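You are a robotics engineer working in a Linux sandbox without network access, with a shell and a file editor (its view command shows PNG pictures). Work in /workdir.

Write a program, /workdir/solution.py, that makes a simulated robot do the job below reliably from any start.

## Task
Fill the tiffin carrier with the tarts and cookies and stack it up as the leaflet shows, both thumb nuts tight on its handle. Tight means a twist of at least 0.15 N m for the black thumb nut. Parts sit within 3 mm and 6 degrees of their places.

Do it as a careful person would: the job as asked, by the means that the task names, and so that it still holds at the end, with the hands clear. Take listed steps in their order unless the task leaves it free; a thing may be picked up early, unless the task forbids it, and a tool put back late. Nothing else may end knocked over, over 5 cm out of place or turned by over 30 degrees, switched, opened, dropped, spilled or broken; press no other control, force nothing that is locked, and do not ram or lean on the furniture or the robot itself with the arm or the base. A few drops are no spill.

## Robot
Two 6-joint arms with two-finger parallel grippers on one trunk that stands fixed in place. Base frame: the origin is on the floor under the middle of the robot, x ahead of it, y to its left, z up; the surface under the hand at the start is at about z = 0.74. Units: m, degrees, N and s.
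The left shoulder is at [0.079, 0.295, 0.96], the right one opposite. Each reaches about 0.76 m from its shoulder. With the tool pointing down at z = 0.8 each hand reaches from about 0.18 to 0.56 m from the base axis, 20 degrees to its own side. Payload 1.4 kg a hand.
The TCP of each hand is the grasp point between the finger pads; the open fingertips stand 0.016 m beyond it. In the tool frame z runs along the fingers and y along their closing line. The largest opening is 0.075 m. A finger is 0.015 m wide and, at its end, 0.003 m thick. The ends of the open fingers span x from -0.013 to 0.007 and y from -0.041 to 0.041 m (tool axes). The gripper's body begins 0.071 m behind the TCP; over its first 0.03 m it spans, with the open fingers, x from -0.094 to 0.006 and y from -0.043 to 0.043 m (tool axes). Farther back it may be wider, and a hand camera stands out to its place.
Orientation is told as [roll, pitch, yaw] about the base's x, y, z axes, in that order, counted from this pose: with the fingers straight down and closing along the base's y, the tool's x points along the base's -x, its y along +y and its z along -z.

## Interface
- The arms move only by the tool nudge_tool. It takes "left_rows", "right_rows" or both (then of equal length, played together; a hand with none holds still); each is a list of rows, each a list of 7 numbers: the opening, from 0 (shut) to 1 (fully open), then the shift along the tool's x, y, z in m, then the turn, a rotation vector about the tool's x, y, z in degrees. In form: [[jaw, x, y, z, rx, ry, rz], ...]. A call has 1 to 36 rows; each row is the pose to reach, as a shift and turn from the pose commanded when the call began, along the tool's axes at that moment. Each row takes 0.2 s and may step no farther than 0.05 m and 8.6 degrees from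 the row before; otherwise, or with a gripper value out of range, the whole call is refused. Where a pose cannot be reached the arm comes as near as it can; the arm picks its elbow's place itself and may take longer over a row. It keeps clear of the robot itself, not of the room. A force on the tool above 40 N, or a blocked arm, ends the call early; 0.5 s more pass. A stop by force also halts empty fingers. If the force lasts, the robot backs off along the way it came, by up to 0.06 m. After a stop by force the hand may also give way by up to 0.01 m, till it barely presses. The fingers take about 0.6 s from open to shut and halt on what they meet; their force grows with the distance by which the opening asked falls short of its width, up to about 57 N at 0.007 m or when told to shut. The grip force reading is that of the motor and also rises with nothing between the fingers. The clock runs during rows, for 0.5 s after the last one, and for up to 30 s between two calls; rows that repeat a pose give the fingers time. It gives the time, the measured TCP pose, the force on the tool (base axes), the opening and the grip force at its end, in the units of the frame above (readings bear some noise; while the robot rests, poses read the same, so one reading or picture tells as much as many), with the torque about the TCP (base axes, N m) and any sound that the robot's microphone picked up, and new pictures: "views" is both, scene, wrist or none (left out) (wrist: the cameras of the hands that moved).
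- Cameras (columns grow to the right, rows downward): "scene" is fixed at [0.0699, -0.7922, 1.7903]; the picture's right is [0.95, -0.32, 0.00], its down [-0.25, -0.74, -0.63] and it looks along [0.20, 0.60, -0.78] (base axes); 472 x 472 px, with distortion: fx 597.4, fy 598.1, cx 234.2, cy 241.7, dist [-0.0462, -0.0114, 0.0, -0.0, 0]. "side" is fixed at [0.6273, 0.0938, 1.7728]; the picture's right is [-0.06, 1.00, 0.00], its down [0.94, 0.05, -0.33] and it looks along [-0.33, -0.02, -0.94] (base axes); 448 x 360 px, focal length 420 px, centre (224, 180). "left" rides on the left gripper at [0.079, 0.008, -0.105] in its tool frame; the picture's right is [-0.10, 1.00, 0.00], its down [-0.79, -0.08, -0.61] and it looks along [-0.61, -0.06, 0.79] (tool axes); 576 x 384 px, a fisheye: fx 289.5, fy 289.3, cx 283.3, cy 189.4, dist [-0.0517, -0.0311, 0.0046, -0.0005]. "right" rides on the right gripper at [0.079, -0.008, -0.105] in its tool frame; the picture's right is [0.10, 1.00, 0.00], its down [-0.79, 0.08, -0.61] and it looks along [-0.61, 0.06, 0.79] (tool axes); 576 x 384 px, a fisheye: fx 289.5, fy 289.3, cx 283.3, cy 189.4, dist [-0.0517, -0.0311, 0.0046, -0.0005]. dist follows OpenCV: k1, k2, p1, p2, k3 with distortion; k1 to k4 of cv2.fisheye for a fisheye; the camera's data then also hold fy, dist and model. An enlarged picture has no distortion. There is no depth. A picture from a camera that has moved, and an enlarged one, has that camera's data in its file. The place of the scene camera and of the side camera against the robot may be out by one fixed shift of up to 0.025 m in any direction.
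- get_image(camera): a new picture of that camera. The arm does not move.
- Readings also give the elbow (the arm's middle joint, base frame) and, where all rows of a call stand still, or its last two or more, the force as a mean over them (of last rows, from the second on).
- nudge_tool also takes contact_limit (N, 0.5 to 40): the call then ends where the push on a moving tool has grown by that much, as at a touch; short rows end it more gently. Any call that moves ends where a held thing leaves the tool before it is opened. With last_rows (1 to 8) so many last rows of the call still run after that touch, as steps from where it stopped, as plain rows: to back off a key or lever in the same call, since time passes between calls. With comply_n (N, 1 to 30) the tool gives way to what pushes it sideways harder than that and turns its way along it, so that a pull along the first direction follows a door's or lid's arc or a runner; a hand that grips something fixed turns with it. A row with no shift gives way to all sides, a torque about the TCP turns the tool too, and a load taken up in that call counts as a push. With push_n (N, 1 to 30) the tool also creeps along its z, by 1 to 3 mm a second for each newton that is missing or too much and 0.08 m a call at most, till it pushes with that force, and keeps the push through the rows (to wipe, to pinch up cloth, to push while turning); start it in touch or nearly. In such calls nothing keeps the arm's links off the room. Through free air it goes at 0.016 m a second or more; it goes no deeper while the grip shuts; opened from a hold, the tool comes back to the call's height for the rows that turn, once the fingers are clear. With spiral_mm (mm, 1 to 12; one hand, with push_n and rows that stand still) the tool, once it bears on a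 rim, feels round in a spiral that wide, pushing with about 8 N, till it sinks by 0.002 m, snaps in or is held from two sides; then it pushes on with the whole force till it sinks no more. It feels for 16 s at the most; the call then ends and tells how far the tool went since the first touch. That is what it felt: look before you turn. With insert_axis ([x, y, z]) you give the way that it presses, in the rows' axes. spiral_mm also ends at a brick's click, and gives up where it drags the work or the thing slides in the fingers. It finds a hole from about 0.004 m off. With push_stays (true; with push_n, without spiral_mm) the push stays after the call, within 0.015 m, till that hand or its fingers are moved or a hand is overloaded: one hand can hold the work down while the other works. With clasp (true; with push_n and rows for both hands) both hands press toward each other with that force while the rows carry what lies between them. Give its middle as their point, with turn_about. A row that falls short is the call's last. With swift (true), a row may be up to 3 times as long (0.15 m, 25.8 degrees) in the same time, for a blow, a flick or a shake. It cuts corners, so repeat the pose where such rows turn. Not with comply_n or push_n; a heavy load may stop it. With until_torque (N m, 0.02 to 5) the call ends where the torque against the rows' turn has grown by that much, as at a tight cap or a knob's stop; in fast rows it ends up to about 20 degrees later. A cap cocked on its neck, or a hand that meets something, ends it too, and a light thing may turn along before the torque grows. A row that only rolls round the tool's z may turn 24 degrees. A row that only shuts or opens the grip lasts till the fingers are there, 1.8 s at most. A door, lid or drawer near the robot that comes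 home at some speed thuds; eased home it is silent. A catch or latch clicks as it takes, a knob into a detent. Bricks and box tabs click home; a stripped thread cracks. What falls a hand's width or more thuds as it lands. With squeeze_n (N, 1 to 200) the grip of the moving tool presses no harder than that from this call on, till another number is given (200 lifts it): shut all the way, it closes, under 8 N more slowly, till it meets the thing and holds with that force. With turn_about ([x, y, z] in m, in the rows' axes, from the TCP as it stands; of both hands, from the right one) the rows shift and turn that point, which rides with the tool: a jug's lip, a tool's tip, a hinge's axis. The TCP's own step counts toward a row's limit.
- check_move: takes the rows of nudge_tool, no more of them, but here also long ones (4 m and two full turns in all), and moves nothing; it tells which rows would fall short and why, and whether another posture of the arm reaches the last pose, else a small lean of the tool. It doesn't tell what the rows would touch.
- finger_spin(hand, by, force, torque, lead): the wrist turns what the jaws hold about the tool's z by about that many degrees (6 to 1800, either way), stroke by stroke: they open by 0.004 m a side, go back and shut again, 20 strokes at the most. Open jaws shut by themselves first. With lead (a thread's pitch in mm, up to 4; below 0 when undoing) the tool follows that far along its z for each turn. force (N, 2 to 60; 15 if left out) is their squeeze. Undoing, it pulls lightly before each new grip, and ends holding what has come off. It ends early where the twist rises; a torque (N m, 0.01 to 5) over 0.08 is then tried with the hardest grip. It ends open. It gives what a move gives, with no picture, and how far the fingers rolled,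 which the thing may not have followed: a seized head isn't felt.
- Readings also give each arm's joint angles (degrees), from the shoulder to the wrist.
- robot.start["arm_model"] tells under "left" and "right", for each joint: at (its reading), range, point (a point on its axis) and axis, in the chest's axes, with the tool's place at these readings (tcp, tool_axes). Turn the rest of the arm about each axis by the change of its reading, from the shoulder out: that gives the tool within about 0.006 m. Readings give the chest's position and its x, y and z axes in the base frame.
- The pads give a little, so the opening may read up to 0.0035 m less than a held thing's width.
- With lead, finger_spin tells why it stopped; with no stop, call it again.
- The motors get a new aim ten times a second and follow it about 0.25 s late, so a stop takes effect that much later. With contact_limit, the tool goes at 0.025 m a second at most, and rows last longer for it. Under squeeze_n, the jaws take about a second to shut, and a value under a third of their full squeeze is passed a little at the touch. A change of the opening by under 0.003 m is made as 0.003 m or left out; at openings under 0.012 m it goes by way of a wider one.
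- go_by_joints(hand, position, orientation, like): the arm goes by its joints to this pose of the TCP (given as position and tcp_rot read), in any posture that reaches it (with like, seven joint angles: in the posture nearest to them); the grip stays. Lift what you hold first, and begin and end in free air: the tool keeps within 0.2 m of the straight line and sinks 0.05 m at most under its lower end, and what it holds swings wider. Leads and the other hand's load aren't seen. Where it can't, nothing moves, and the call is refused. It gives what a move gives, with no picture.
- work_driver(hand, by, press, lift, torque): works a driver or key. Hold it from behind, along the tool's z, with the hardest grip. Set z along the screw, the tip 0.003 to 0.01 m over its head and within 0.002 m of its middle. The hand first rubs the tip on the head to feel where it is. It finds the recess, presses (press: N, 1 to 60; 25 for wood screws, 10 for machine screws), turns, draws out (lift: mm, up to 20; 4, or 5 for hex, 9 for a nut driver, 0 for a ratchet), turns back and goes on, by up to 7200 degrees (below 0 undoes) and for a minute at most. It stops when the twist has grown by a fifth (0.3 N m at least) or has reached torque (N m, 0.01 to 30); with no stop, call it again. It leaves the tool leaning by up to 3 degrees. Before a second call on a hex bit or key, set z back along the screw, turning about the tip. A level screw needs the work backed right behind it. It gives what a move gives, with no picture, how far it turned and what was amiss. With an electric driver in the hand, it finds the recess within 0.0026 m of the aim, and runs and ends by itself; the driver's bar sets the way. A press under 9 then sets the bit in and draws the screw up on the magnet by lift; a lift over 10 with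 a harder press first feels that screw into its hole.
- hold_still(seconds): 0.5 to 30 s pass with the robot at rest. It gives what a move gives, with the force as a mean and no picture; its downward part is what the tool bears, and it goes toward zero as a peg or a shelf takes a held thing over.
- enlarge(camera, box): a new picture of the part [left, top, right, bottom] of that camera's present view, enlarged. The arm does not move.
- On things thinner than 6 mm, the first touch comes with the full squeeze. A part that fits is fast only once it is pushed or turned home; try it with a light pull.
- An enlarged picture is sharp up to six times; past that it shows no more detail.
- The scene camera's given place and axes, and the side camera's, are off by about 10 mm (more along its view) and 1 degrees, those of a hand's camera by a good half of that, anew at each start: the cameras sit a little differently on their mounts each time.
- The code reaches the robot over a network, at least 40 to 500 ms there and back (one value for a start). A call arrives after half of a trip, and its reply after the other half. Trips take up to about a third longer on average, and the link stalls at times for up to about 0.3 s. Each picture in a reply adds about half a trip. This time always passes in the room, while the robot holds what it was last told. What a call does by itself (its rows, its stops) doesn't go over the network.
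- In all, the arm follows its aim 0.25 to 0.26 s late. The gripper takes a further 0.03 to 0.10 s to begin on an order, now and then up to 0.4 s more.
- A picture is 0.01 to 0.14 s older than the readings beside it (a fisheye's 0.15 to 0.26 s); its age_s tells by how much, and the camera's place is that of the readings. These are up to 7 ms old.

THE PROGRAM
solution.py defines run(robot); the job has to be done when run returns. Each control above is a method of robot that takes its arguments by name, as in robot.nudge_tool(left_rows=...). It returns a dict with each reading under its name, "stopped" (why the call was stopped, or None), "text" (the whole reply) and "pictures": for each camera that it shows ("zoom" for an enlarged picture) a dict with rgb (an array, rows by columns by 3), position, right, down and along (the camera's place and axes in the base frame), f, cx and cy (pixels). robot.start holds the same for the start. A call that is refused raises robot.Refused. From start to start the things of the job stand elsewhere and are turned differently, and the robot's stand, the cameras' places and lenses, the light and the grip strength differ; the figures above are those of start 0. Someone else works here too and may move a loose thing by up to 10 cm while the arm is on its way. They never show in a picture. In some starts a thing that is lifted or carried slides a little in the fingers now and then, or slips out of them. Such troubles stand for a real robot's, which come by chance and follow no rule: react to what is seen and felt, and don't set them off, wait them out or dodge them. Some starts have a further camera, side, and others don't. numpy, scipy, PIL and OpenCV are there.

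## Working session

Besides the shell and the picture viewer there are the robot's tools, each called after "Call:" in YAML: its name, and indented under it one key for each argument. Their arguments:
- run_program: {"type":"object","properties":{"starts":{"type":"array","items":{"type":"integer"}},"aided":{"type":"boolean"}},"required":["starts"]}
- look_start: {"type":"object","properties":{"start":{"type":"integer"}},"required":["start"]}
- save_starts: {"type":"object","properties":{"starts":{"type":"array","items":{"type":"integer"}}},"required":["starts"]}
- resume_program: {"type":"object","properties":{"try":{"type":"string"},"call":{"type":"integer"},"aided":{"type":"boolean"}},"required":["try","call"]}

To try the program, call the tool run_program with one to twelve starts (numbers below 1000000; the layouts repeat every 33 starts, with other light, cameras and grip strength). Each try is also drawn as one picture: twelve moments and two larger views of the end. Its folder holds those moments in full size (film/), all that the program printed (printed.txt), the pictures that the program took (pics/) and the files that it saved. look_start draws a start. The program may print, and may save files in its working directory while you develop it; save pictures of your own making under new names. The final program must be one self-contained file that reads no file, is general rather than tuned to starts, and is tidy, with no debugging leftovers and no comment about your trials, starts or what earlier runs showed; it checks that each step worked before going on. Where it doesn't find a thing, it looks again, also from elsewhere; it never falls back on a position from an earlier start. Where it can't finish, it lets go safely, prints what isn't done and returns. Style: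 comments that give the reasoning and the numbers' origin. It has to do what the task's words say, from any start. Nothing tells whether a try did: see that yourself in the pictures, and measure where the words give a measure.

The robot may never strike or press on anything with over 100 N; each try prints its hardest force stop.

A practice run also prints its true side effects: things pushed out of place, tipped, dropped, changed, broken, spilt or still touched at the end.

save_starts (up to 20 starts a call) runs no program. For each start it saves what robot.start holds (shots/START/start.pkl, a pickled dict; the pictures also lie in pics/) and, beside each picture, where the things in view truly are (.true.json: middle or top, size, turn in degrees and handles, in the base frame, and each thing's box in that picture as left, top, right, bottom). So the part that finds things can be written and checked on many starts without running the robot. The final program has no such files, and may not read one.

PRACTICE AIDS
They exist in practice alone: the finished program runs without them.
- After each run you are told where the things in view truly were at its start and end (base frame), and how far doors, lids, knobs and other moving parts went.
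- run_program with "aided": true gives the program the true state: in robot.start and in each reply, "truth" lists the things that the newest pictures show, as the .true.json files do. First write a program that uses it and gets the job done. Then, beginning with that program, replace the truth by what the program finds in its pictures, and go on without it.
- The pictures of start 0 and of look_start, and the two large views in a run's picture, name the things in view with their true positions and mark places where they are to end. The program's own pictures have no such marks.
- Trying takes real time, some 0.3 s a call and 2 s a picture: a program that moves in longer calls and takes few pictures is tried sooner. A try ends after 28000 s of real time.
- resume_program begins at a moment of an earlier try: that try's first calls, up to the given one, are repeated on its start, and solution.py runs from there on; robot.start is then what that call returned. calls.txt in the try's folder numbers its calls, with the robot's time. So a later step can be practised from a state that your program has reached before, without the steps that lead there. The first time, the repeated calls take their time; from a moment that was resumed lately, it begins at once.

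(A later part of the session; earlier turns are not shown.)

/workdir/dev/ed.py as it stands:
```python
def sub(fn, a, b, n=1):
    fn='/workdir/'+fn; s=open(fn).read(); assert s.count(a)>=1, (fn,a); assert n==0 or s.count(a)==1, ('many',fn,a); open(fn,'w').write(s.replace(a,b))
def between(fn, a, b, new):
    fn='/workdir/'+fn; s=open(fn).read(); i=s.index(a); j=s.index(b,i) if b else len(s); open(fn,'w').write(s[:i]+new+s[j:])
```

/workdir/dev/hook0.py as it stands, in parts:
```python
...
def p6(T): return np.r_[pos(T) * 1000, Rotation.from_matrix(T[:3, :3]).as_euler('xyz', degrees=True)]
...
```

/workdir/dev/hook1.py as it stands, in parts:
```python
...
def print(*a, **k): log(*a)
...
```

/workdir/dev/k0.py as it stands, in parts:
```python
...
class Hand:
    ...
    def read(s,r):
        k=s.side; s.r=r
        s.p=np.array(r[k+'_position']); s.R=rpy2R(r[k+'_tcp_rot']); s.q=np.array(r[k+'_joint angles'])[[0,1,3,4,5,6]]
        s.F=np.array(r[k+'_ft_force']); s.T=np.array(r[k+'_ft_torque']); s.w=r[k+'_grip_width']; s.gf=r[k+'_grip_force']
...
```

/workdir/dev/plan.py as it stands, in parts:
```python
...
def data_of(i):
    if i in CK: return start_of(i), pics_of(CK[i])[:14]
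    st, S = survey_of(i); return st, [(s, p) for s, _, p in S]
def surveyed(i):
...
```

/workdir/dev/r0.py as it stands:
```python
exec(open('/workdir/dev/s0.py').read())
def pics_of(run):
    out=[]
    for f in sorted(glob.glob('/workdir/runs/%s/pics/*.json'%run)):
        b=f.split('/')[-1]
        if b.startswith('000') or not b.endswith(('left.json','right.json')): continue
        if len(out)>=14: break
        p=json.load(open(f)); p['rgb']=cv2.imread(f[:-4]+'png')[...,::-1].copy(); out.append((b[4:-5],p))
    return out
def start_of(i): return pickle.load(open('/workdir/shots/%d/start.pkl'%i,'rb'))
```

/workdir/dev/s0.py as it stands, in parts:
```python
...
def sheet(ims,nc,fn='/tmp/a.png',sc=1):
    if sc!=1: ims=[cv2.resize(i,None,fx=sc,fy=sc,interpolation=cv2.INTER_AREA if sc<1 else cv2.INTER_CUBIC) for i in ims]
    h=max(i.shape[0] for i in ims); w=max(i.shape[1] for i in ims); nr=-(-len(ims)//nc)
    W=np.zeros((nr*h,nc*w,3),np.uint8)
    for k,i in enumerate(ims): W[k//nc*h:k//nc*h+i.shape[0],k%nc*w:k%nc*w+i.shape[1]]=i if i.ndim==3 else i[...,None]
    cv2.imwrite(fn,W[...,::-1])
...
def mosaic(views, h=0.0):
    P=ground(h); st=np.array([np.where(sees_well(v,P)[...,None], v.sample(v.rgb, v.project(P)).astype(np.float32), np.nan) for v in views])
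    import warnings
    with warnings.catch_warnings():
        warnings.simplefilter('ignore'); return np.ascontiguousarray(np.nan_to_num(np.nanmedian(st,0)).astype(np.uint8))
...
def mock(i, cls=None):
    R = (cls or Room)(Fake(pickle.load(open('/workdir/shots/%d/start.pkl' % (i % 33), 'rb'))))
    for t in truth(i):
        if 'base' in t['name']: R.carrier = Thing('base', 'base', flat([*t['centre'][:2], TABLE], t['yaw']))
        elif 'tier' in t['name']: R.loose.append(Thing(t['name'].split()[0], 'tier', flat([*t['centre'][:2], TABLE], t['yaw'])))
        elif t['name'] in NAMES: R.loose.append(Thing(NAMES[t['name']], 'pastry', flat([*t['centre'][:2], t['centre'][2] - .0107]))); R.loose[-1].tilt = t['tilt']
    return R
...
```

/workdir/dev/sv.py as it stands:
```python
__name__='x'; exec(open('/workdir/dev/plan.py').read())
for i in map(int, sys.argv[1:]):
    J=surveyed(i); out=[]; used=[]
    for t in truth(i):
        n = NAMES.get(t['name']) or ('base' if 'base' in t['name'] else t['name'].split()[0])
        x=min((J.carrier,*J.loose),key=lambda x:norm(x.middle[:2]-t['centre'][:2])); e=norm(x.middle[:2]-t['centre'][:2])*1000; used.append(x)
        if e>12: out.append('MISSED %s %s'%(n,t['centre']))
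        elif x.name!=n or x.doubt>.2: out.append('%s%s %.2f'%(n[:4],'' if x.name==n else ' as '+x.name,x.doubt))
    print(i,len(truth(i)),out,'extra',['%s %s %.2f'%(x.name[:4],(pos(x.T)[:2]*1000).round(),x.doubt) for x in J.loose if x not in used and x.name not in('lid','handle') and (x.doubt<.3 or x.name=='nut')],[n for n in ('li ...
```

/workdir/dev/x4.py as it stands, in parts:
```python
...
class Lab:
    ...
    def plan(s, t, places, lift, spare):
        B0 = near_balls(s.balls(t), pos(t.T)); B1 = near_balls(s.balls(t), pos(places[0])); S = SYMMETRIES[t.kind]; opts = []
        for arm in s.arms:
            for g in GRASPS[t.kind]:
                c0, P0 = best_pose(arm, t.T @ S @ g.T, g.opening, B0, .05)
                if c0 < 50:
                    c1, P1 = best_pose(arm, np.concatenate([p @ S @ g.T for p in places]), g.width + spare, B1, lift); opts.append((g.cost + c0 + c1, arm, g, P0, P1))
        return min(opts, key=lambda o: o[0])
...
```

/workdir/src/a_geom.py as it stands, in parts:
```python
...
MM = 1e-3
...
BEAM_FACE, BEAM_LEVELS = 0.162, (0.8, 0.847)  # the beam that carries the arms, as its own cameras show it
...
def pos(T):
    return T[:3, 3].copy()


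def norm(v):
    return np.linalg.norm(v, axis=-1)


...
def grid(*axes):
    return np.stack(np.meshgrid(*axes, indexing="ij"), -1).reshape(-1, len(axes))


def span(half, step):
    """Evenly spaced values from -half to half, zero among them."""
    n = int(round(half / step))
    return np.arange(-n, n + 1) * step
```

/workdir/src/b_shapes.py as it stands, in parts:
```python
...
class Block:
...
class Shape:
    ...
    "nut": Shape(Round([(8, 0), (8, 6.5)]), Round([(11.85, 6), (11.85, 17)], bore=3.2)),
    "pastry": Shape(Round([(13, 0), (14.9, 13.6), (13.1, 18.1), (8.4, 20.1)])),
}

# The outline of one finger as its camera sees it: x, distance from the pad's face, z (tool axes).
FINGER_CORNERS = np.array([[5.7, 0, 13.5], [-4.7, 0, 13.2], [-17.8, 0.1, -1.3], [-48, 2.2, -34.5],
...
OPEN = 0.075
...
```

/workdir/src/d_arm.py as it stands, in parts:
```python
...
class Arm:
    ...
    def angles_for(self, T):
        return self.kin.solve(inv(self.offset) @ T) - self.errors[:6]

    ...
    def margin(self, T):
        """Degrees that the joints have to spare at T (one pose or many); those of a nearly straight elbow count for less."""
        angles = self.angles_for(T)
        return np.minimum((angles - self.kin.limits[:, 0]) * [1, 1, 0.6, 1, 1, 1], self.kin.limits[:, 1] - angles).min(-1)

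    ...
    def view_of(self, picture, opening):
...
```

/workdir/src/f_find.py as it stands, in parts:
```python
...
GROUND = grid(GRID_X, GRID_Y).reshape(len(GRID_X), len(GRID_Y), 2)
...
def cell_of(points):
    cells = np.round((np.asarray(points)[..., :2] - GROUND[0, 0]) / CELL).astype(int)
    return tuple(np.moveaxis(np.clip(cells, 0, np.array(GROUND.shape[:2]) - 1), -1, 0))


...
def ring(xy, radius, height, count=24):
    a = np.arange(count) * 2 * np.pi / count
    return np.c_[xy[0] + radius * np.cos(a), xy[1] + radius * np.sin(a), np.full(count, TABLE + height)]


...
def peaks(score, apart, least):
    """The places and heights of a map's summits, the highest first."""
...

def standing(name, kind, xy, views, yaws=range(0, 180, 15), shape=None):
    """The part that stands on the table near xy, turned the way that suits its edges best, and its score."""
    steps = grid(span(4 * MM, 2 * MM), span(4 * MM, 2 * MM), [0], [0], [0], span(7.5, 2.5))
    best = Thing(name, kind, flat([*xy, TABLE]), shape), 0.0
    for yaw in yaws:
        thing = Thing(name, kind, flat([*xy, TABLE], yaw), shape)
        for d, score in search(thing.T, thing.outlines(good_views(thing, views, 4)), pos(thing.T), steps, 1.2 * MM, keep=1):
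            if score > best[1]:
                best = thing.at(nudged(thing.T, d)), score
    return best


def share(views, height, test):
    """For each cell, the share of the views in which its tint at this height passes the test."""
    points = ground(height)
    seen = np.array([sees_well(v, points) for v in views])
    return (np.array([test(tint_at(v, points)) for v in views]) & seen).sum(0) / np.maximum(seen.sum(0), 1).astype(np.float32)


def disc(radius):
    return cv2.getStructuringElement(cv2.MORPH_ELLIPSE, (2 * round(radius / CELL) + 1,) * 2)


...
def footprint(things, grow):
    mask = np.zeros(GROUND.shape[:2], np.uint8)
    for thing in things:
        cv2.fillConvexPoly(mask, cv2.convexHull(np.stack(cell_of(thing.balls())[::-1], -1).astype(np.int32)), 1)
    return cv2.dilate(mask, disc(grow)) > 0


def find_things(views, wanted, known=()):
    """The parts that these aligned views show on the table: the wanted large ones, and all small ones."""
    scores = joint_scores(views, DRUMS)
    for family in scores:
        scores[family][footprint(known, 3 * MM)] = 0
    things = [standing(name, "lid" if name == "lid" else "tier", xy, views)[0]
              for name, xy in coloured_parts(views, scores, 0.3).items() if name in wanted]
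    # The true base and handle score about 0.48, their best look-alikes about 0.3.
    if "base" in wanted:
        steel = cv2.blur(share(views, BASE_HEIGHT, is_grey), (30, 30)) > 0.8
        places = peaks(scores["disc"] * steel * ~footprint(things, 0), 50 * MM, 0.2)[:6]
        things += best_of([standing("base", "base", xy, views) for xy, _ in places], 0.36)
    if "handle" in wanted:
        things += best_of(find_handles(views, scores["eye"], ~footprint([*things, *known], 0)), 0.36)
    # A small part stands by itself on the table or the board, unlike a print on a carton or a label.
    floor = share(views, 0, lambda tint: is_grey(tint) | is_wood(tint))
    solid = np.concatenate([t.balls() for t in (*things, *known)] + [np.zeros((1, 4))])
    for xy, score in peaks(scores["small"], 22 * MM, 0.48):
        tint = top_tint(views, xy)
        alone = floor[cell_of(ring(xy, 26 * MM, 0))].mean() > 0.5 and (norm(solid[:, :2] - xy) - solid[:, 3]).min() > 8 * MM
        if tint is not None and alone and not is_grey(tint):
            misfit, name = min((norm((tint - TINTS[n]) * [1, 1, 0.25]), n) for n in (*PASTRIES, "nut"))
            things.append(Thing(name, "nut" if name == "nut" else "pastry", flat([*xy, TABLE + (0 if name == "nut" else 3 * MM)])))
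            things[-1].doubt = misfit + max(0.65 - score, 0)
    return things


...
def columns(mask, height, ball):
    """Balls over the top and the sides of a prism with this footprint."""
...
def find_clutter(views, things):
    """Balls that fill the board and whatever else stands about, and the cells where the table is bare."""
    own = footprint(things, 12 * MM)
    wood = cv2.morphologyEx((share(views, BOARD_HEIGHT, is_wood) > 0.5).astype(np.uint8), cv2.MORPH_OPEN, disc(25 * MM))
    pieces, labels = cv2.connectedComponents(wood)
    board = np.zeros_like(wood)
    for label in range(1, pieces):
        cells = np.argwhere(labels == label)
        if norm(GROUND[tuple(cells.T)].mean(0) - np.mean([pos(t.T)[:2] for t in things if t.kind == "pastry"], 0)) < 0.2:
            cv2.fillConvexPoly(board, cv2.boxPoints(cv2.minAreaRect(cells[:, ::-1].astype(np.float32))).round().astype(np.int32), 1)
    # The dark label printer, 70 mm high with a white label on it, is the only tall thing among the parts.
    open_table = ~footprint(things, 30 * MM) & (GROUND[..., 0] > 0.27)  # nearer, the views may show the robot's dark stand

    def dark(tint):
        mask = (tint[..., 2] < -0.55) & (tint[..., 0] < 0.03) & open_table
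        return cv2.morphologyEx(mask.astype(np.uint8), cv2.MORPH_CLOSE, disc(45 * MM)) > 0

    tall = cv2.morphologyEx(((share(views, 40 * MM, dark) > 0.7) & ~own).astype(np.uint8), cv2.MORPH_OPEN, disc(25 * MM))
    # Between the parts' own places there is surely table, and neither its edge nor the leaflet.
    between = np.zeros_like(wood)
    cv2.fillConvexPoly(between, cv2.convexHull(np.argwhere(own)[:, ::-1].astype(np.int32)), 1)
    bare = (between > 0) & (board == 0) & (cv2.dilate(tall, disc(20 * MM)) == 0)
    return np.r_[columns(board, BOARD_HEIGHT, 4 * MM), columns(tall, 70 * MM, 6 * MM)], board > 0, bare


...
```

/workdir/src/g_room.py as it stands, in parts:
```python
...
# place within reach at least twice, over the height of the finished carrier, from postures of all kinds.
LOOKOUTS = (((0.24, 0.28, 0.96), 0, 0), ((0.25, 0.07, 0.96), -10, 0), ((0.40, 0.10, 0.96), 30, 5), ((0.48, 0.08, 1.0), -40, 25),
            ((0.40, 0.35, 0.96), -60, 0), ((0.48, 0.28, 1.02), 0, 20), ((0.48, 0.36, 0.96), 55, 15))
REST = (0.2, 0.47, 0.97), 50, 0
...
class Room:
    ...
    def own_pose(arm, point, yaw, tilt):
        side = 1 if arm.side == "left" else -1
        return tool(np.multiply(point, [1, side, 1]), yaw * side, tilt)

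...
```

```bash
cd /workdir; cat > /tmp/e.py <<'EOF'
exec(open('/workdir/dev/ed.py').read())
sub('src/b_shapes.py', '''(8.4, 20.1)])),
''', '''(8.4, 20.1)])),
    # The label printer is no part of the job, but it stands among the pastries. Its label sticks out in front.
    "printer": Shape(Block((-54, 54), (-60, 60), (0, 72)), Block((-88, -54), (-33, 33), (68, 72), drawn=())),
''')
between('src/f_find.py', "    # The dark label printer, 70 mm", "    # Between the parts' own", '''    open_table = ~footprint(things, 30 * MM) & (GROUND[..., 0] > 0.27)  # nearer, the views may show the robot's dark stand

    def dark(tint):
        mask = (tint[..., 2] < -0.55) & (tint[..., 0] < 0.03) & open_table
        return cv2.morphologyEx(mask.astype(np.uint8), cv2.MORPH_CLOSE, disc(45 * MM)) > 0

    # The only tall thing among the parts is the dark printer. Its edges, where they are found, bound it better than its colour.
    tall = cv2.morphologyEx(((share(views, 40 * MM, dark) > 0.7) & ~own).astype(np.uint8), cv2.MORPH_OPEN, disc(25 * MM)) > 0
    places = [xy for xy, _ in peaks(cv2.blur(tall.astype(np.float32), (55, 55)), 0.1, 0.15)]
    for printer in best_of([standing("printer", "printer", xy, views, [0], reach=40 * MM) for xy in places], 0.5):
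        tall = tall & ~footprint([printer], 40 * MM) | footprint([printer], 2 * MM)
''')
sub('src/f_find.py', 'cv2.dilate(tall, disc(20 * MM)) == 0)', 'cv2.dilate(tall.astype(np.uint8), disc(20 * MM)) == 0)')
sub('src/f_find.py', 'columns(tall, 70 * MM, 6 * MM)', 'columns(tall, 72 * MM, 6 * MM)')
sub('src/f_find.py', 'yaws=range(0, 180, 15), shape=None):', 'yaws=range(0, 180, 15), shape=None, reach=4 * MM):')
sub('src/f_find.py', 'steps = grid(span(4 * MM, 2 * MM), span(4 * MM, 2 * MM), [0], [0], [0], span(7.5, 2.5))', 'steps = grid(span(reach, 2 * MM), span(reach, 2 * MM), [0], [0], [0], span(7.5, 2.5))')
sub('src/f_find.py', '''        alone = floor[cell_of(ring(xy, 26 * MM, 0))].mean() > 0.5 and (norm(solid[:, :2] - xy) - solid[:, 3]).min() > 8 * MM
''', '''        around = ring(xy, 26 * MM, 0)
        around = around[around[:, 0] >= min(BEAM_FACE + 0.02, xy[0])]  # the table ends about under the beam
        alone = floor[cell_of(around)].mean() > 0.5 and (norm(solid[:, :2] - xy) - solid[:, 3]).min() > 8 * MM
''')
sub('src/f_find.py', '''    for xy, score in peaks(scores["small"], 22 * MM, 0.48):''', '''    reached = np.min([norm(GROUND - view.arm.kin.waist[:2]) for view in views], 0) < 0.76
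    for xy, score in peaks(scores["small"] * reached, 22 * MM, 0.48):''')
sub('src/g_room.py', '''LOOKOUTS = (((0.24, 0.28, 0.96), 0, 0), ((0.25, 0.07, 0.96), -10, 0), ((0.40, 0.10, 0.96), 30, 5), ((0.48, 0.08, 1.0), -40, 25),
            ((0.40, 0.35, 0.96), -60, 0), ((0.48, 0.28, 1.02), 0, 20), ((0.48, 0.36, 0.96), 55, 15))''',
'''LOOKOUTS = (((0.24, 0.28, 0.96), 0, 0), ((0.25, 0.07, 0.96), -10, 0), ((0.30, 0.16, 0.96), 0, -28), ((0.40, 0.10, 0.96), 30, 5),
            ((0.48, 0.08, 1.0), -40, 25), ((0.40, 0.35, 0.96), -60, 0), ((0.48, 0.28, 1.02), 0, 20), ((0.48, 0.36, 0.96), 55, 15))''')
EOF
python /tmp/e.py; rm /tmp/J*.pkl
cat > /tmp/t.py <<'EOF'
__name__='x'; exec(open('/workdir/dev/plan.py').read())
_b=best_of
def best_of(s,least):
    if s and s[0][0].name=='printer': print(['%s %.2f'%(p6(t.T)[[0,1,5]].round(),x) for t,x in s],end=' ')
    return _b(s,least)
J=mock(0,Job); print([ (a.margin(J.own_pose(a,(.30,.16,.96),0,-28)), a.angles_for(J.own_pose(a,(.30,.16,.96),0,-28))) for a in J.arms])
exec(open('/workdir/dev/sv.py').read().split('\n',1)[1])
EOF
export OMP_NUM_THREADS=1; (timeout 570 python /tmp/t.py $(seq 0 16) > /tmp/p1.txt 2>&1 & timeout 570 python /tmp/t.py $(seq 17 32) > /tmp/p2.txt 2>&1; wait); cat /tmp/p1.txt /tmp/p2.txt | tr -d "'" | sed -E 's/nut \[[^]]*\] 0.0[0-9]/N/g; s/  +/ /g'
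```

```text
[(np.float64(-8.236404252222357), array([21.41, 33.44, 76.66, 96.24, 80.13, 19.09])), (np.float64(-8.248847825916855), array([21.44, 33.44, 76.64, 96.25, 80.12, 19.12]))]
[[ 474. -352. 0.] 0.61, [ 404. -310. -2.] 0.28, [ 518. -480. 2.] 0.30, [640. -60. 7.] 0.26] 0 16 [] extra [N, N, nut [ 672. -100.] 0.64] []
[[ 468. -306. -2.] 0.59, [ 510. -442. -2.] 0.31, [664. 180. 2.] 0.26, [ 578. -304. 0.] 0.27, [ 470. -226. 0.] 0.25, [ 414. -274. -2.] 0.26, [ 414. -334. 0.] 0.25] 1 16 [] extra [N, N] []
[[ 576. -300. 0.] 0.67, [ 682. -298. 0.] 0.41, [ 584. -184. -5.] 0.26, [ 552. -598. 0.] 0.32, [ 592. -392. 0.] 0.30, [ 526. -266. 0.] 0.28, [ 524. -334. -2.] 0.26] 2 16 [pine 0.32] extra [N, N, nut [750. 54.] 0.58] []
[[ 626. -404. 0.] 0.70, [ 690. -400. 5.] 0.36, [ 634. -522. 2.] 0.37, [ 624. -356. 0.] 0.33, [ 582. -518. 0.] 0.31, [ 552. -396. -5.] 0.24] 3 16 [pine 0.23, pine 0.24] extra [N, N, cash [620. 630.] 0.25] []
[[ 574. -304. 0.] 0.60, [ 680. -298. 2.] 0.36, [ 576. -356. 2.] 0.35, [ 638. -190. 0.] 0.23, [ 526. -234. 2.] 0.21, [ 524. -338. -2.] 0.26] 4 16 [] extra [N, N] []
[[ 524. -260. 0.] 0.62, [ 634. -258. 2.] 0.26, [ 560. -526. 0.] 0.39, [ 560. -384. 0.] 0.30, [ 526. -210. 0.] 0.23, [ 490. -184. 0.] 0.27, [ 486. -350. 0.] 0.25] 5 16 [pine 0.42] extra [N, N] []
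[[ 522. -306. 0.] 0.64, [728. 128. -2.] 0.31, [ 630. -306. 0.] 0.27, [ 546. -428. 0.] 0.32, [ 558. -214. 0.] 0.18, [ 498. -424. 0.] 0.25, [ 450. -188. 0.] 0.22] 6 16 [pine 0.25, cash 0.24] extra [N, N, nut [696. 74.] 0.64, cash [ 760. -468.] 0.29] []
[[ 474. -350. -2.] 0.56, [ 506. -230. -2.] 0.23, [ 582. -348. 0.] 0.37, [ 466. -446. -7.] 0.33, [ 444. -320. -2.] 0.27, [ 442. -440. -5.] 0.28] 7 16 [choc 0.20] extra [N, N, nut [ 656. -196.] 0.66] []
[[ 574. -354. 0.] 0.65, [ 596. -476. 7.] 0.33, [ 684. -352. 2.] 0.34, [786. 84. -7.] 0.26, [ 542. -390. -7.] 0.23, [ 602. -230. 0.] 0.23, [ 460. -316. 0.] 0.23] 8 16 [choc 0.22] extra [N, N] []
[[ 522. -300. 0.] 0.60, [ 630. -298. 0.] 0.24, [ 524. -252. 2.] 0.21, [ 550. -438. 0.] 0.33, [ 476. -268. -2.] 0.24, [ 420. -426. 0.] 0.29] 9 16 [] extra [N, N, nut [688. 104.] 0.65] []
[[ 576. -406. 0.] 0.61, [ 684. -408. 0.] 0.27, [ 578. -352. 0.] 0.23, [ 602. -544. 2.] 0.34, [ 726. -100. 5.] 0.27, [ 526. -402. -5.] 0.36, [ 532. -438. 0.] 0.30, [720. 70. -2.] 0.26] 10 16 [pine 0.21] extra [N, N] []
[[ 476. -450. 0.] 0.64, [ 500. -578. 2.] 0.46, [ 672. -148. 5.] 0.33, [ 476. -408. -2.] 0.24, [ 462. -576. 0.] 0.25, [ 584. -452. 0.] 0.29, [ 426. -448. -2.] 0.45] 11 16 [] extra [N, N] []
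[[ 574. -300. 0.] 0.60, [ 682. -296. 0.] 0.38, [ 578. -252. -7.] 0.23, [ 570. -390. -2.] 0.34, [ 530. -254. -2.] 0.22, [ 522. -332. 2.] 0.25] 12 16 [] extra [N, N] []
[[ 520. -306. 0.] 0.64, [742. -50. -7.] 0.25, [ 484. -276. 0.] 0.28, [ 474. -338. 2.] 0.33, [ 630. -280. -2.] 0.20, [ 544. -446. 0.] 0.34, [ 630. -306. 0.] 0.27] 13 16 [] extra [N, N] []
[[ 476. -400. 0.] 0.65, [ 584. -400. 0.] 0.32, [ 428. -370. 0.] 0.29, [676. 52. 5.] 0.26, [ 498. -520. 0.] 0.31, [ 498. -280. 0.] 0.20, [ 446. -434. -2.] 0.35] 14 16 [] extra [N, N] []
[[ 526. -360. 0.] 0.56, [ 736. -122. -5.] 0.29, [ 552. -482. 7.] 0.34, [756. 24. -7.] 0.26, [ 490. -330. 0.] 0.29, [ 476. -390. -2.] 0.27, [ 632. -324. 0.] 0.20, [ 664. -458. 0.] 0.23, [ 734. -138. -7.] 0.30] 15 16 [pine 0.25] extra [N, N] []
[[ 474. -256. 0.] 0.61, [ 518. -532. -2.] 0.41, [ 442. -184. -2.] 0.25, [656. 60. 0.] 0.23, [ 582. -256. 0.] 0.24, [ 520. -384. 0.] 0.28, [ 418. -254. -2.] 0.29, [ 462. -346. 2.] 0.28] 16 16 [pine 0.22] extra [N, N, nut [670. 12.] 0.66] []
[(np.float64(-8.236404252222357), array([21.41, 33.44, 76.66, 96.24, 80.13, 19.09])), (np.float64(-8.248847825916855), array([21.44, 33.44, 76.64, 96.25, 80.12, 19.12]))]
[[ 574. -452. 0.] 0.67, [ 592. -596. 0.] 0.37, [ 614. -598. -2.] 0.29, [ 574. -424. 0.] 0.37, [ 680. -422. 0.] 0.22] 17 16 [] extra [N, N, nut [ 800. -316.] 0.66] []
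[[ 522. -430. 2.] 0.34, [704. 44. 7.] 0.25, [ 524. -380. -2.] 0.37] 18 16 [] extra [N, N, cash [522. 624.] 0.27] []
[[ 472. -460. 0.] 0.62, [ 520. -588. 2.] 0.32, [ 436. -554. 0.] 0.43, [ 474. -414. -2.] 0.27, [ 422. -458. -2.] 0.32, [ 648. -174. 7.] 0.25, [ 582. -436. 0.] 0.21] 19 16 [pine 0.26] extra [N, N] []
[[ 468. -306. -2.] 0.60, [722. 70. 2.] 0.28, [ 502. -444. 0.] 0.32, [ 524. -308. -2.] 0.27, [ 468. -262. 0.] 0.23, [ 432. -260. 0.] 0.25, [ 420. -336. 0.] 0.24] 20 16 [] extra [N, N, nut [696. -74.] 0.65] []
[[ 520. -350. 0.] 0.54, [ 766. -116. 2.] 0.31, [ 520. -470. 0.] 0.39, [ 520. -258. 0.] 0.22, [ 628. -346. 0.] 0.24, [ 652. -448. -5.] 0.23, [ 472. -380. 0.] 0.29] 21 16 [] extra [N, N, choc [ 752. -536.] 0.29, nut [ 738. -118.] 0.61] []
[[ 468. -408. 0.] 0.64, [ 618. -136. -7.] 0.25, [ 506. -444. -2.] 0.25, [ 470. -346. -2.] 0.20, [ 576. -410. 0.] 0.29, [ 460. -526. 0.] 0.41, [ 416. -404. -5.] 0.36] 22 16 [cash 0.68] extra [N, N, nut [ 636. -206.] 0.62] []
[[ 578. -250. 0.] 0.69, [ 602. -592. 0.] 0.39, [ 686. -250. 0.] 0.29, [ 602. -372. 2.] 0.33, [ 576. -200. 2.] 0.30, [ 492. -224. 5.] 0.22, [ 538. -340. -2.] 0.28, [ 532. -176. 0.] 0.27, [ 602. -474. 2.] 0.35] 23 16 [] extra [N, N] []
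[[ 522. -408. 0.] 0.61, [ 776. -130. 7.] 0.30, [ 490. -378. 0.] 0.36, [ 518. -500. -2.] 0.37, [ 554. -288. -2.] 0.21, [758. 6. 7.] 0.27, [ 672. -510. 2.] 0.25] 24 16 [pine 0.22, pine 0.28] extra [N, N, nut [ 750. -132.] 0.64, cash [536. 618.] 0.30, choc [ 724. -560.] 0.30] []
[[ 662. -198. -7.] 0.27, [ 442. -400. -2.] 0.35] 25 16 [] extra [N, N, cash [578. 616.] 0.30] []
[[ 530. -298. 0.] 0.63, [ 548. -180. 0.] 0.23, [ 636. -294. 2.] 0.31, [ 476. -298. 5.] 0.24, [ 498. -386. 0.] 0.27, [ 556. -420. 0.] 0.31] 26 16 [choc 0.25] extra [N, N] []
[[ 576. -254. 0.] 0.62, [ 684. -248. 0.] 0.29, [ 596. -566. 0.] 0.38, [ 576. -200. -2.] 0.24, [ 600. -340. 2.] 0.32, [ 530. -180. 0.] 0.21, [ 534. -290. 7.] 0.25] 27 16 [] extra [N, N, nut [784. -70.] 0.62] []
[[ 472. -356. 0.] 0.65, [698. -6. 5.] 0.26, [ 472. -444. 0.] 0.32, [ 440. -312. 0.] 0.27, [ 530. -356. -2.] 0.24, [ 410. -356. 0.] 0.29, [ 508. -316. 0.] 0.19] 28 16 [pine 0.21] extra [N, N, nut [ 680. -112.] 0.64] []
[[ 472. -406. 0.] 0.59, [680. -96. -2.] 0.28, [ 400. -348. -2.] 0.24, [ 516. -524. 2.] 0.28] 29 16 [] extra [N, N, nut [656. -98.] 0.58, cash [486. 616.] 0.24, cash [574. 612.] 0.26] []
[[ 472. -300. 0.] 0.65, [ 510. -420. 0.] 0.30, [ 470. -244. 5.] 0.23, [ 530. -302. -2.] 0.31, [632. 150. -2.] 0.24, [ 406. -298. 2.] 0.26, [ 430. -390. -2.] 0.25, [ 486. -572. -2.] 0.39] 30 16 [] extra [N, N] []
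[[ 474. -408. 0.] 0.62, [708. -16. 0.] 0.25, [ 430. -374. -7.] 0.24, [ 474. -500. 0.] 0.31] 31 16 [] extra [N, N, cash [484. 616.] 0.21, cash [576. 608.] 0.29] []
[[ 516. -582. 0.] 0.35, [ 476. -452. 0.] 0.63, [ 684. -128. 0.] 0.29, [ 420. -362. 0.] 0.27, [ 618. -540. -7.] 0.24] 32 16 [MISSED green [0.283, 0.338, 0.755]] extra [N, N] []
```

```bash
cd /workdir; cat > /tmp/t.py <<'EOF'
__name__='x'; exec(open('/workdir/dev/plan.py').read())
J=mock(0,Job); a=J.arms[0]
for p,t in (((.27,.17,.96),-18),((.26,.2,.96),-20),((.28,.2,.96),-15)): print(p,t,a.margin(J.own_pose(a,p,0,t)), pos(J.own_pose(a,p,0,t)@a.mount))
ims=[]
for i in (18,25,21):
    J=surveyed(i); st,P=data_of(i); views=[J.arms[s=='right'].view_of(p,OPEN) for s,p in P]
    im=mosaic(views,.06); s=share(views,60*MM,lambda t:(t[...,2]<-.3)&(t[...,0]<.05))
    ims+=[im[::-1,::-1][:,250:],(s[::-1,::-1][:,250:]*255).astype(np.uint8)]
    for xy,h in peaks(cv2.blur(s*(GROUND[...,0]>.27),(55,55)),.07,.2): t,sc=standing('printer','printer',xy,views,[0],reach=.04); print(i,xy,'%.2f'%h,p6(t.T)[:2],'%.2f'%sc)
sheet(ims,4,sc=.8)
EOF
OMP_NUM_THREADS=1 python /tmp/t.py
```

```text
(0.27, 0.17, 0.96) -18 3.2681997513980576 [0.23 0.18 1.08]
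(0.26, 0.2, 0.96) -20 2.616076793894649 [0.22 0.21 1.09]
(0.28, 0.2, 0.96) -15 5.1451402331393155 [0.23 0.21 1.08]
18 [ 0.53 -0.41] 0.67 [ 524. -408.] 0.57
18 [ 0.5  -0.34] 0.54 [ 522. -378.] 0.40
18 [ 0.6  -0.41] 0.39 [ 582. -408.] 0.27
18 [ 0.53 -0.48] 0.37 [ 522. -438.] 0.33
18 [ 0.43 -0.34] 0.34 [ 412. -360.] 0.23
18 [0.67 0.02] 0.34 [710.  42.] 0.25
18 [ 0.57 -0.35] 0.33 [ 560. -380.] 0.24
18 [0.32 0.26] 0.31 [360. 268.] 0.24
18 [0.69 0.09] 0.29 [728.  56.] 0.28
18 [ 0.46 -0.4 ] 0.28 [ 474. -406.] 0.36
18 [ 0.66 -0.05] 0.24 [668.  -8.] 0.23
18 [0.35 0.33] 0.21 [352. 340.] 0.26
25 [ 0.48 -0.4 ] 0.68 [ 476. -402.] 0.59
25 [0.73 0.17] 0.61 [728. 188.] 0.20
25 [ 0.45 -0.33] 0.61 [ 474. -370.] 0.37
25 [ 0.48 -0.47] 0.38 [ 478. -430.] 0.39
25 [ 0.55 -0.42] 0.38 [ 512. -402.] 0.27
25 [ 0.52 -0.34] 0.37 [ 482. -374.] 0.24
25 [ 0.61 -0.18] 0.32 [ 620. -164.] 0.27
25 [ 0.38 -0.33] 0.32 [ 422. -368.] 0.25
25 [0.8  0.17] 0.31 [838. 172.] 0.29
25 [ 0.41 -0.39] 0.30 [ 440. -400.] 0.35
25 [0.68 0.13] 0.28 [704.  86.] 0.20
25 [0.77 0.11] 0.27 [728.  72.] 0.29
25 [ 0.62 -0.11] 0.26 [ 626. -118.] 0.25
25 [ 0.6  -0.24] 0.26 [ 612. -232.] 0.32
25 [ 0.71 -0.44] 0.25 [ 734. -480.] 0.19
25 [0.32 0.27] 0.25 [284. 256.] 0.23
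25 [ 0.42 -0.27] 0.22 [ 408. -310.] 0.23
25 [ 0.68 -0.14] 0.20 [ 666. -184.] 0.27
21 [ 0.53 -0.34] 0.66 [ 520. -350.] 0.58
21 [ 0.53 -0.41] 0.47 [ 518. -380.] 0.31
21 [ 0.49 -0.29] 0.45 [ 518. -320.] 0.33
21 [ 0.71 -0.12] 0.38 [748. -80.] 0.25
21 [ 0.59 -0.38] 0.36 [ 552. -348.] 0.31
21 [ 0.56 -0.28] 0.33 [ 520. -318.] 0.25
21 [0.32 0.31] 0.33 [308. 310.] 0.25
21 [ 0.46 -0.35] 0.31 [ 496. -350.] 0.40
21 [ 0.42 -0.3 ] 0.26 [ 376. -304.] 0.24
21 [ 0.71 -0.05] 0.22 [746. -78.] 0.25
```

View /tmp/a.png

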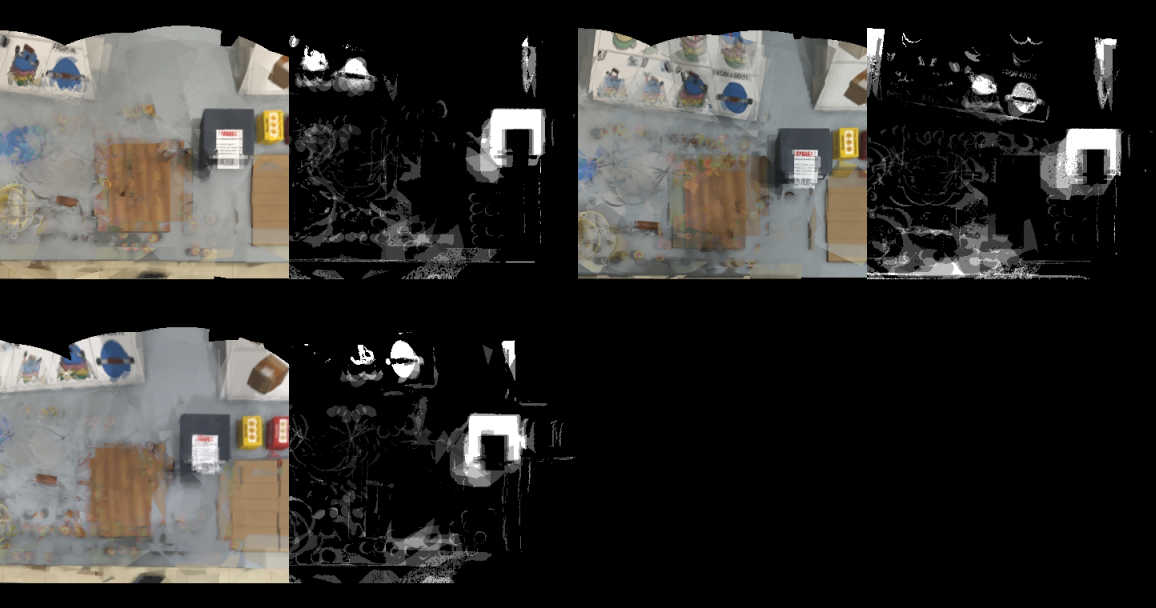

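```bash
cd /workdir && ls -la . src dev && wc -l src/* && cat build.sh
```

```text
.:
total 160
drwxr-xr-x  8 agent agent   4096 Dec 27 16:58 .
drwxr-xr-x 22 root  root    4096 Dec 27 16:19 ..
-rwxr-xr-x  1 agent agent    208 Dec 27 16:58 build.sh
drwxr-xr-x  2 agent agent   4096 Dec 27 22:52 dev
drwxr-xr-x  2 agent agent   4096 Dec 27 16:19 pics
drwxr-xr-x 78 agent agent   4096 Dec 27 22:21 runs
drwxr-xr-x 35 agent agent   4096 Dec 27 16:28 shots
-rw-r--r--  1 agent agent 120898 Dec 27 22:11 solution.py
drwxr-xr-x  2 agent agent   4096 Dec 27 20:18 src
drwxr-xr-x  3 agent agent   4096 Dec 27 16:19 start0

dev:
total 216
drwxr-xr-x 2 agent agent  4096 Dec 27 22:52 .
drwxr-xr-x 8 agent agent  4096 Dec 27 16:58 ..
-rw-r--r-- 1 agent agent 12138 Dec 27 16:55 b8.pkl
-rw-r--r-- 1 agent agent  2667 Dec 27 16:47 c0.py
-rw-r--r-- 1 agent agent  2366 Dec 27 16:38 e1.py
-rw-r--r-- 1 agent agent  2882 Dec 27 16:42 e2.py
-rw-r--r-- 1 agent agent   329 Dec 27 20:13 ed.py
-rw-r--r-- 1 agent agent  5879 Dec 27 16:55 f.pkl
-rw-r--r-- 1 agent agent  3605 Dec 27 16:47 f0.py
-rw-r--r-- 1 agent agent 10886 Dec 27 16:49 g0.py
-rw-r--r-- 1 agent agent  2286 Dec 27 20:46 hook0.py
-rw-r--r-- 1 agent agent  5124 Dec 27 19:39 hook0_old.py
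-rw-r--r-- 1 agent agent  5769 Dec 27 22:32 hook1.py
-rw-r--r-- 1 agent agent  3153 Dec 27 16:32 k0.py
-rw-r--r-- 1 agent agent  4436 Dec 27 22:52 plan.py
-rw-r--r-- 1 agent agent   576 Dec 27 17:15 plot.py
-rw-r--r-- 1 agent agent   483 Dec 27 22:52 r0.py
-rw-r--r-- 1 agent agent  3634 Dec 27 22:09 s0.py
-rwxr-xr-x 1 agent agent   489 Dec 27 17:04 sh.py
-rw-r--r-- 1 agent agent   838 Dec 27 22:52 sv.py
-rw-r--r-- 1 agent agent  1806 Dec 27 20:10 t1.py
-rw-r--r-- 1 agent agent  1726 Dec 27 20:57 t2.py
-rw-r--r-- 1 agent agent   569 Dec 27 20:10 v.py
-rw-r--r-- 1 agent agent  2793 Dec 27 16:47 v0.py
-rw-r--r-- 1 agent agent  3152 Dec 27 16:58 x1.py
-rw-r--r-- 1 agent agent   722 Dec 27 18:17 x10.py
-rw-r--r-- 1 agent agent  1722 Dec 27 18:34 x11.py
-rw-r--r-- 1 agent agent   948 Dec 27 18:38 x12.py
-rw-r--r-- 1 agent agent  2249 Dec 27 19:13 x13.py
-rw-r--r-- 1 agent agent   881 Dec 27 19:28 x14.py
-rw-r--r-- 1 agent agent   960 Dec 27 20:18 x15.py
-rw-r--r-- 1 agent agent  1742 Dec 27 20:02 x16.py
-rw-r--r-- 1 agent agent   432 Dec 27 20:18 x17.py
-rw-r--r-- 1 agent agent  1523 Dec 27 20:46 x18.py
-rw-r--r-- 1 agent agent  1563 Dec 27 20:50 x19.py
-rw-r--r-- 1 agent agent  1402 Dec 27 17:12 x2.py
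-rw-r--r-- 1 agent agent  3470 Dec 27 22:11 x20.py
-rw-r--r-- 1 agent agent  1477 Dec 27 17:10 x3.py
-rw-r--r-- 1 agent agent  8063 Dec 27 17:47 x4.py
-rw-r--r-- 1 agent agent   262 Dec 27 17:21 x5.py
-rw-r--r-- 1 agent agent  2939 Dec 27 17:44 x6.py
-rw-r--r-- 1 agent agent  2709 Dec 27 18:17 x6a.py
-rw-r--r-- 1 agent agent  1196 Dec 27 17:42 x7.py
-rw-r--r-- 1 agent agent  2315 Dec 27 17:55 x8.py
-rw-r--r-- 1 agent agent  1929 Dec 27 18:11 x9.py

src:
total 140
drwxr-xr-x 2 agent agent  4096 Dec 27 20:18 .
drwxr-xr-x 8 agent agent  4096 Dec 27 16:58 ..
-rw-r--r-- 1 agent agent  3121 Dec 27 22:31 a_geom.py
-rw-r--r-- 1 agent agent 10905 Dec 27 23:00 b_shapes.py
-rw-r--r-- 1 agent agent 12368 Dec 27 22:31 c_view.py
-rw-r--r-- 1 agent agent 10937 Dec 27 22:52 d_arm.py
-rw-r--r-- 1 agent agent  5414 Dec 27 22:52 e_grasp.py
-rw-r--r-- 1 agent agent 23752 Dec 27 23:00 f_find.py
-rw-r--r-- 1 agent agent  7870 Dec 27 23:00 g_room.py
-rw-r--r-- 1 agent agent  5686 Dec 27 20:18 h_plan.py
-rw-r--r-- 1 agent agent 10335 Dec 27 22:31 i_hand.py
-rw-r--r-- 1 agent agent  8114 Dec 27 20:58 j_job.py
-rw-r--r-- 1 agent agent  9425 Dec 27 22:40 k_nuts.py
-rw-r--r-- 1 agent agent  4520 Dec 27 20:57 l_run.py
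   124 src/a_geom.py
   215 src/b_shapes.py
   245 src/c_view.py
   199 src/d_arm.py
    89 src/e_grasp.py
   433 src/f_find.py
   148 src/g_room.py
    92 src/h_plan.py
   186 src/i_hand.py
   147 src/j_job.py
   194 src/k_nuts.py
    96 src/l_run.py
  2168 total
#!/bin/bash
# build.sh [dev files...]: solution.py = src/*.py + the given development files
cd /workdir; cat src/*.py "$@" > solution.py; python -c "import ast;ast.parse(open('/workdir/solution.py').read())"
```

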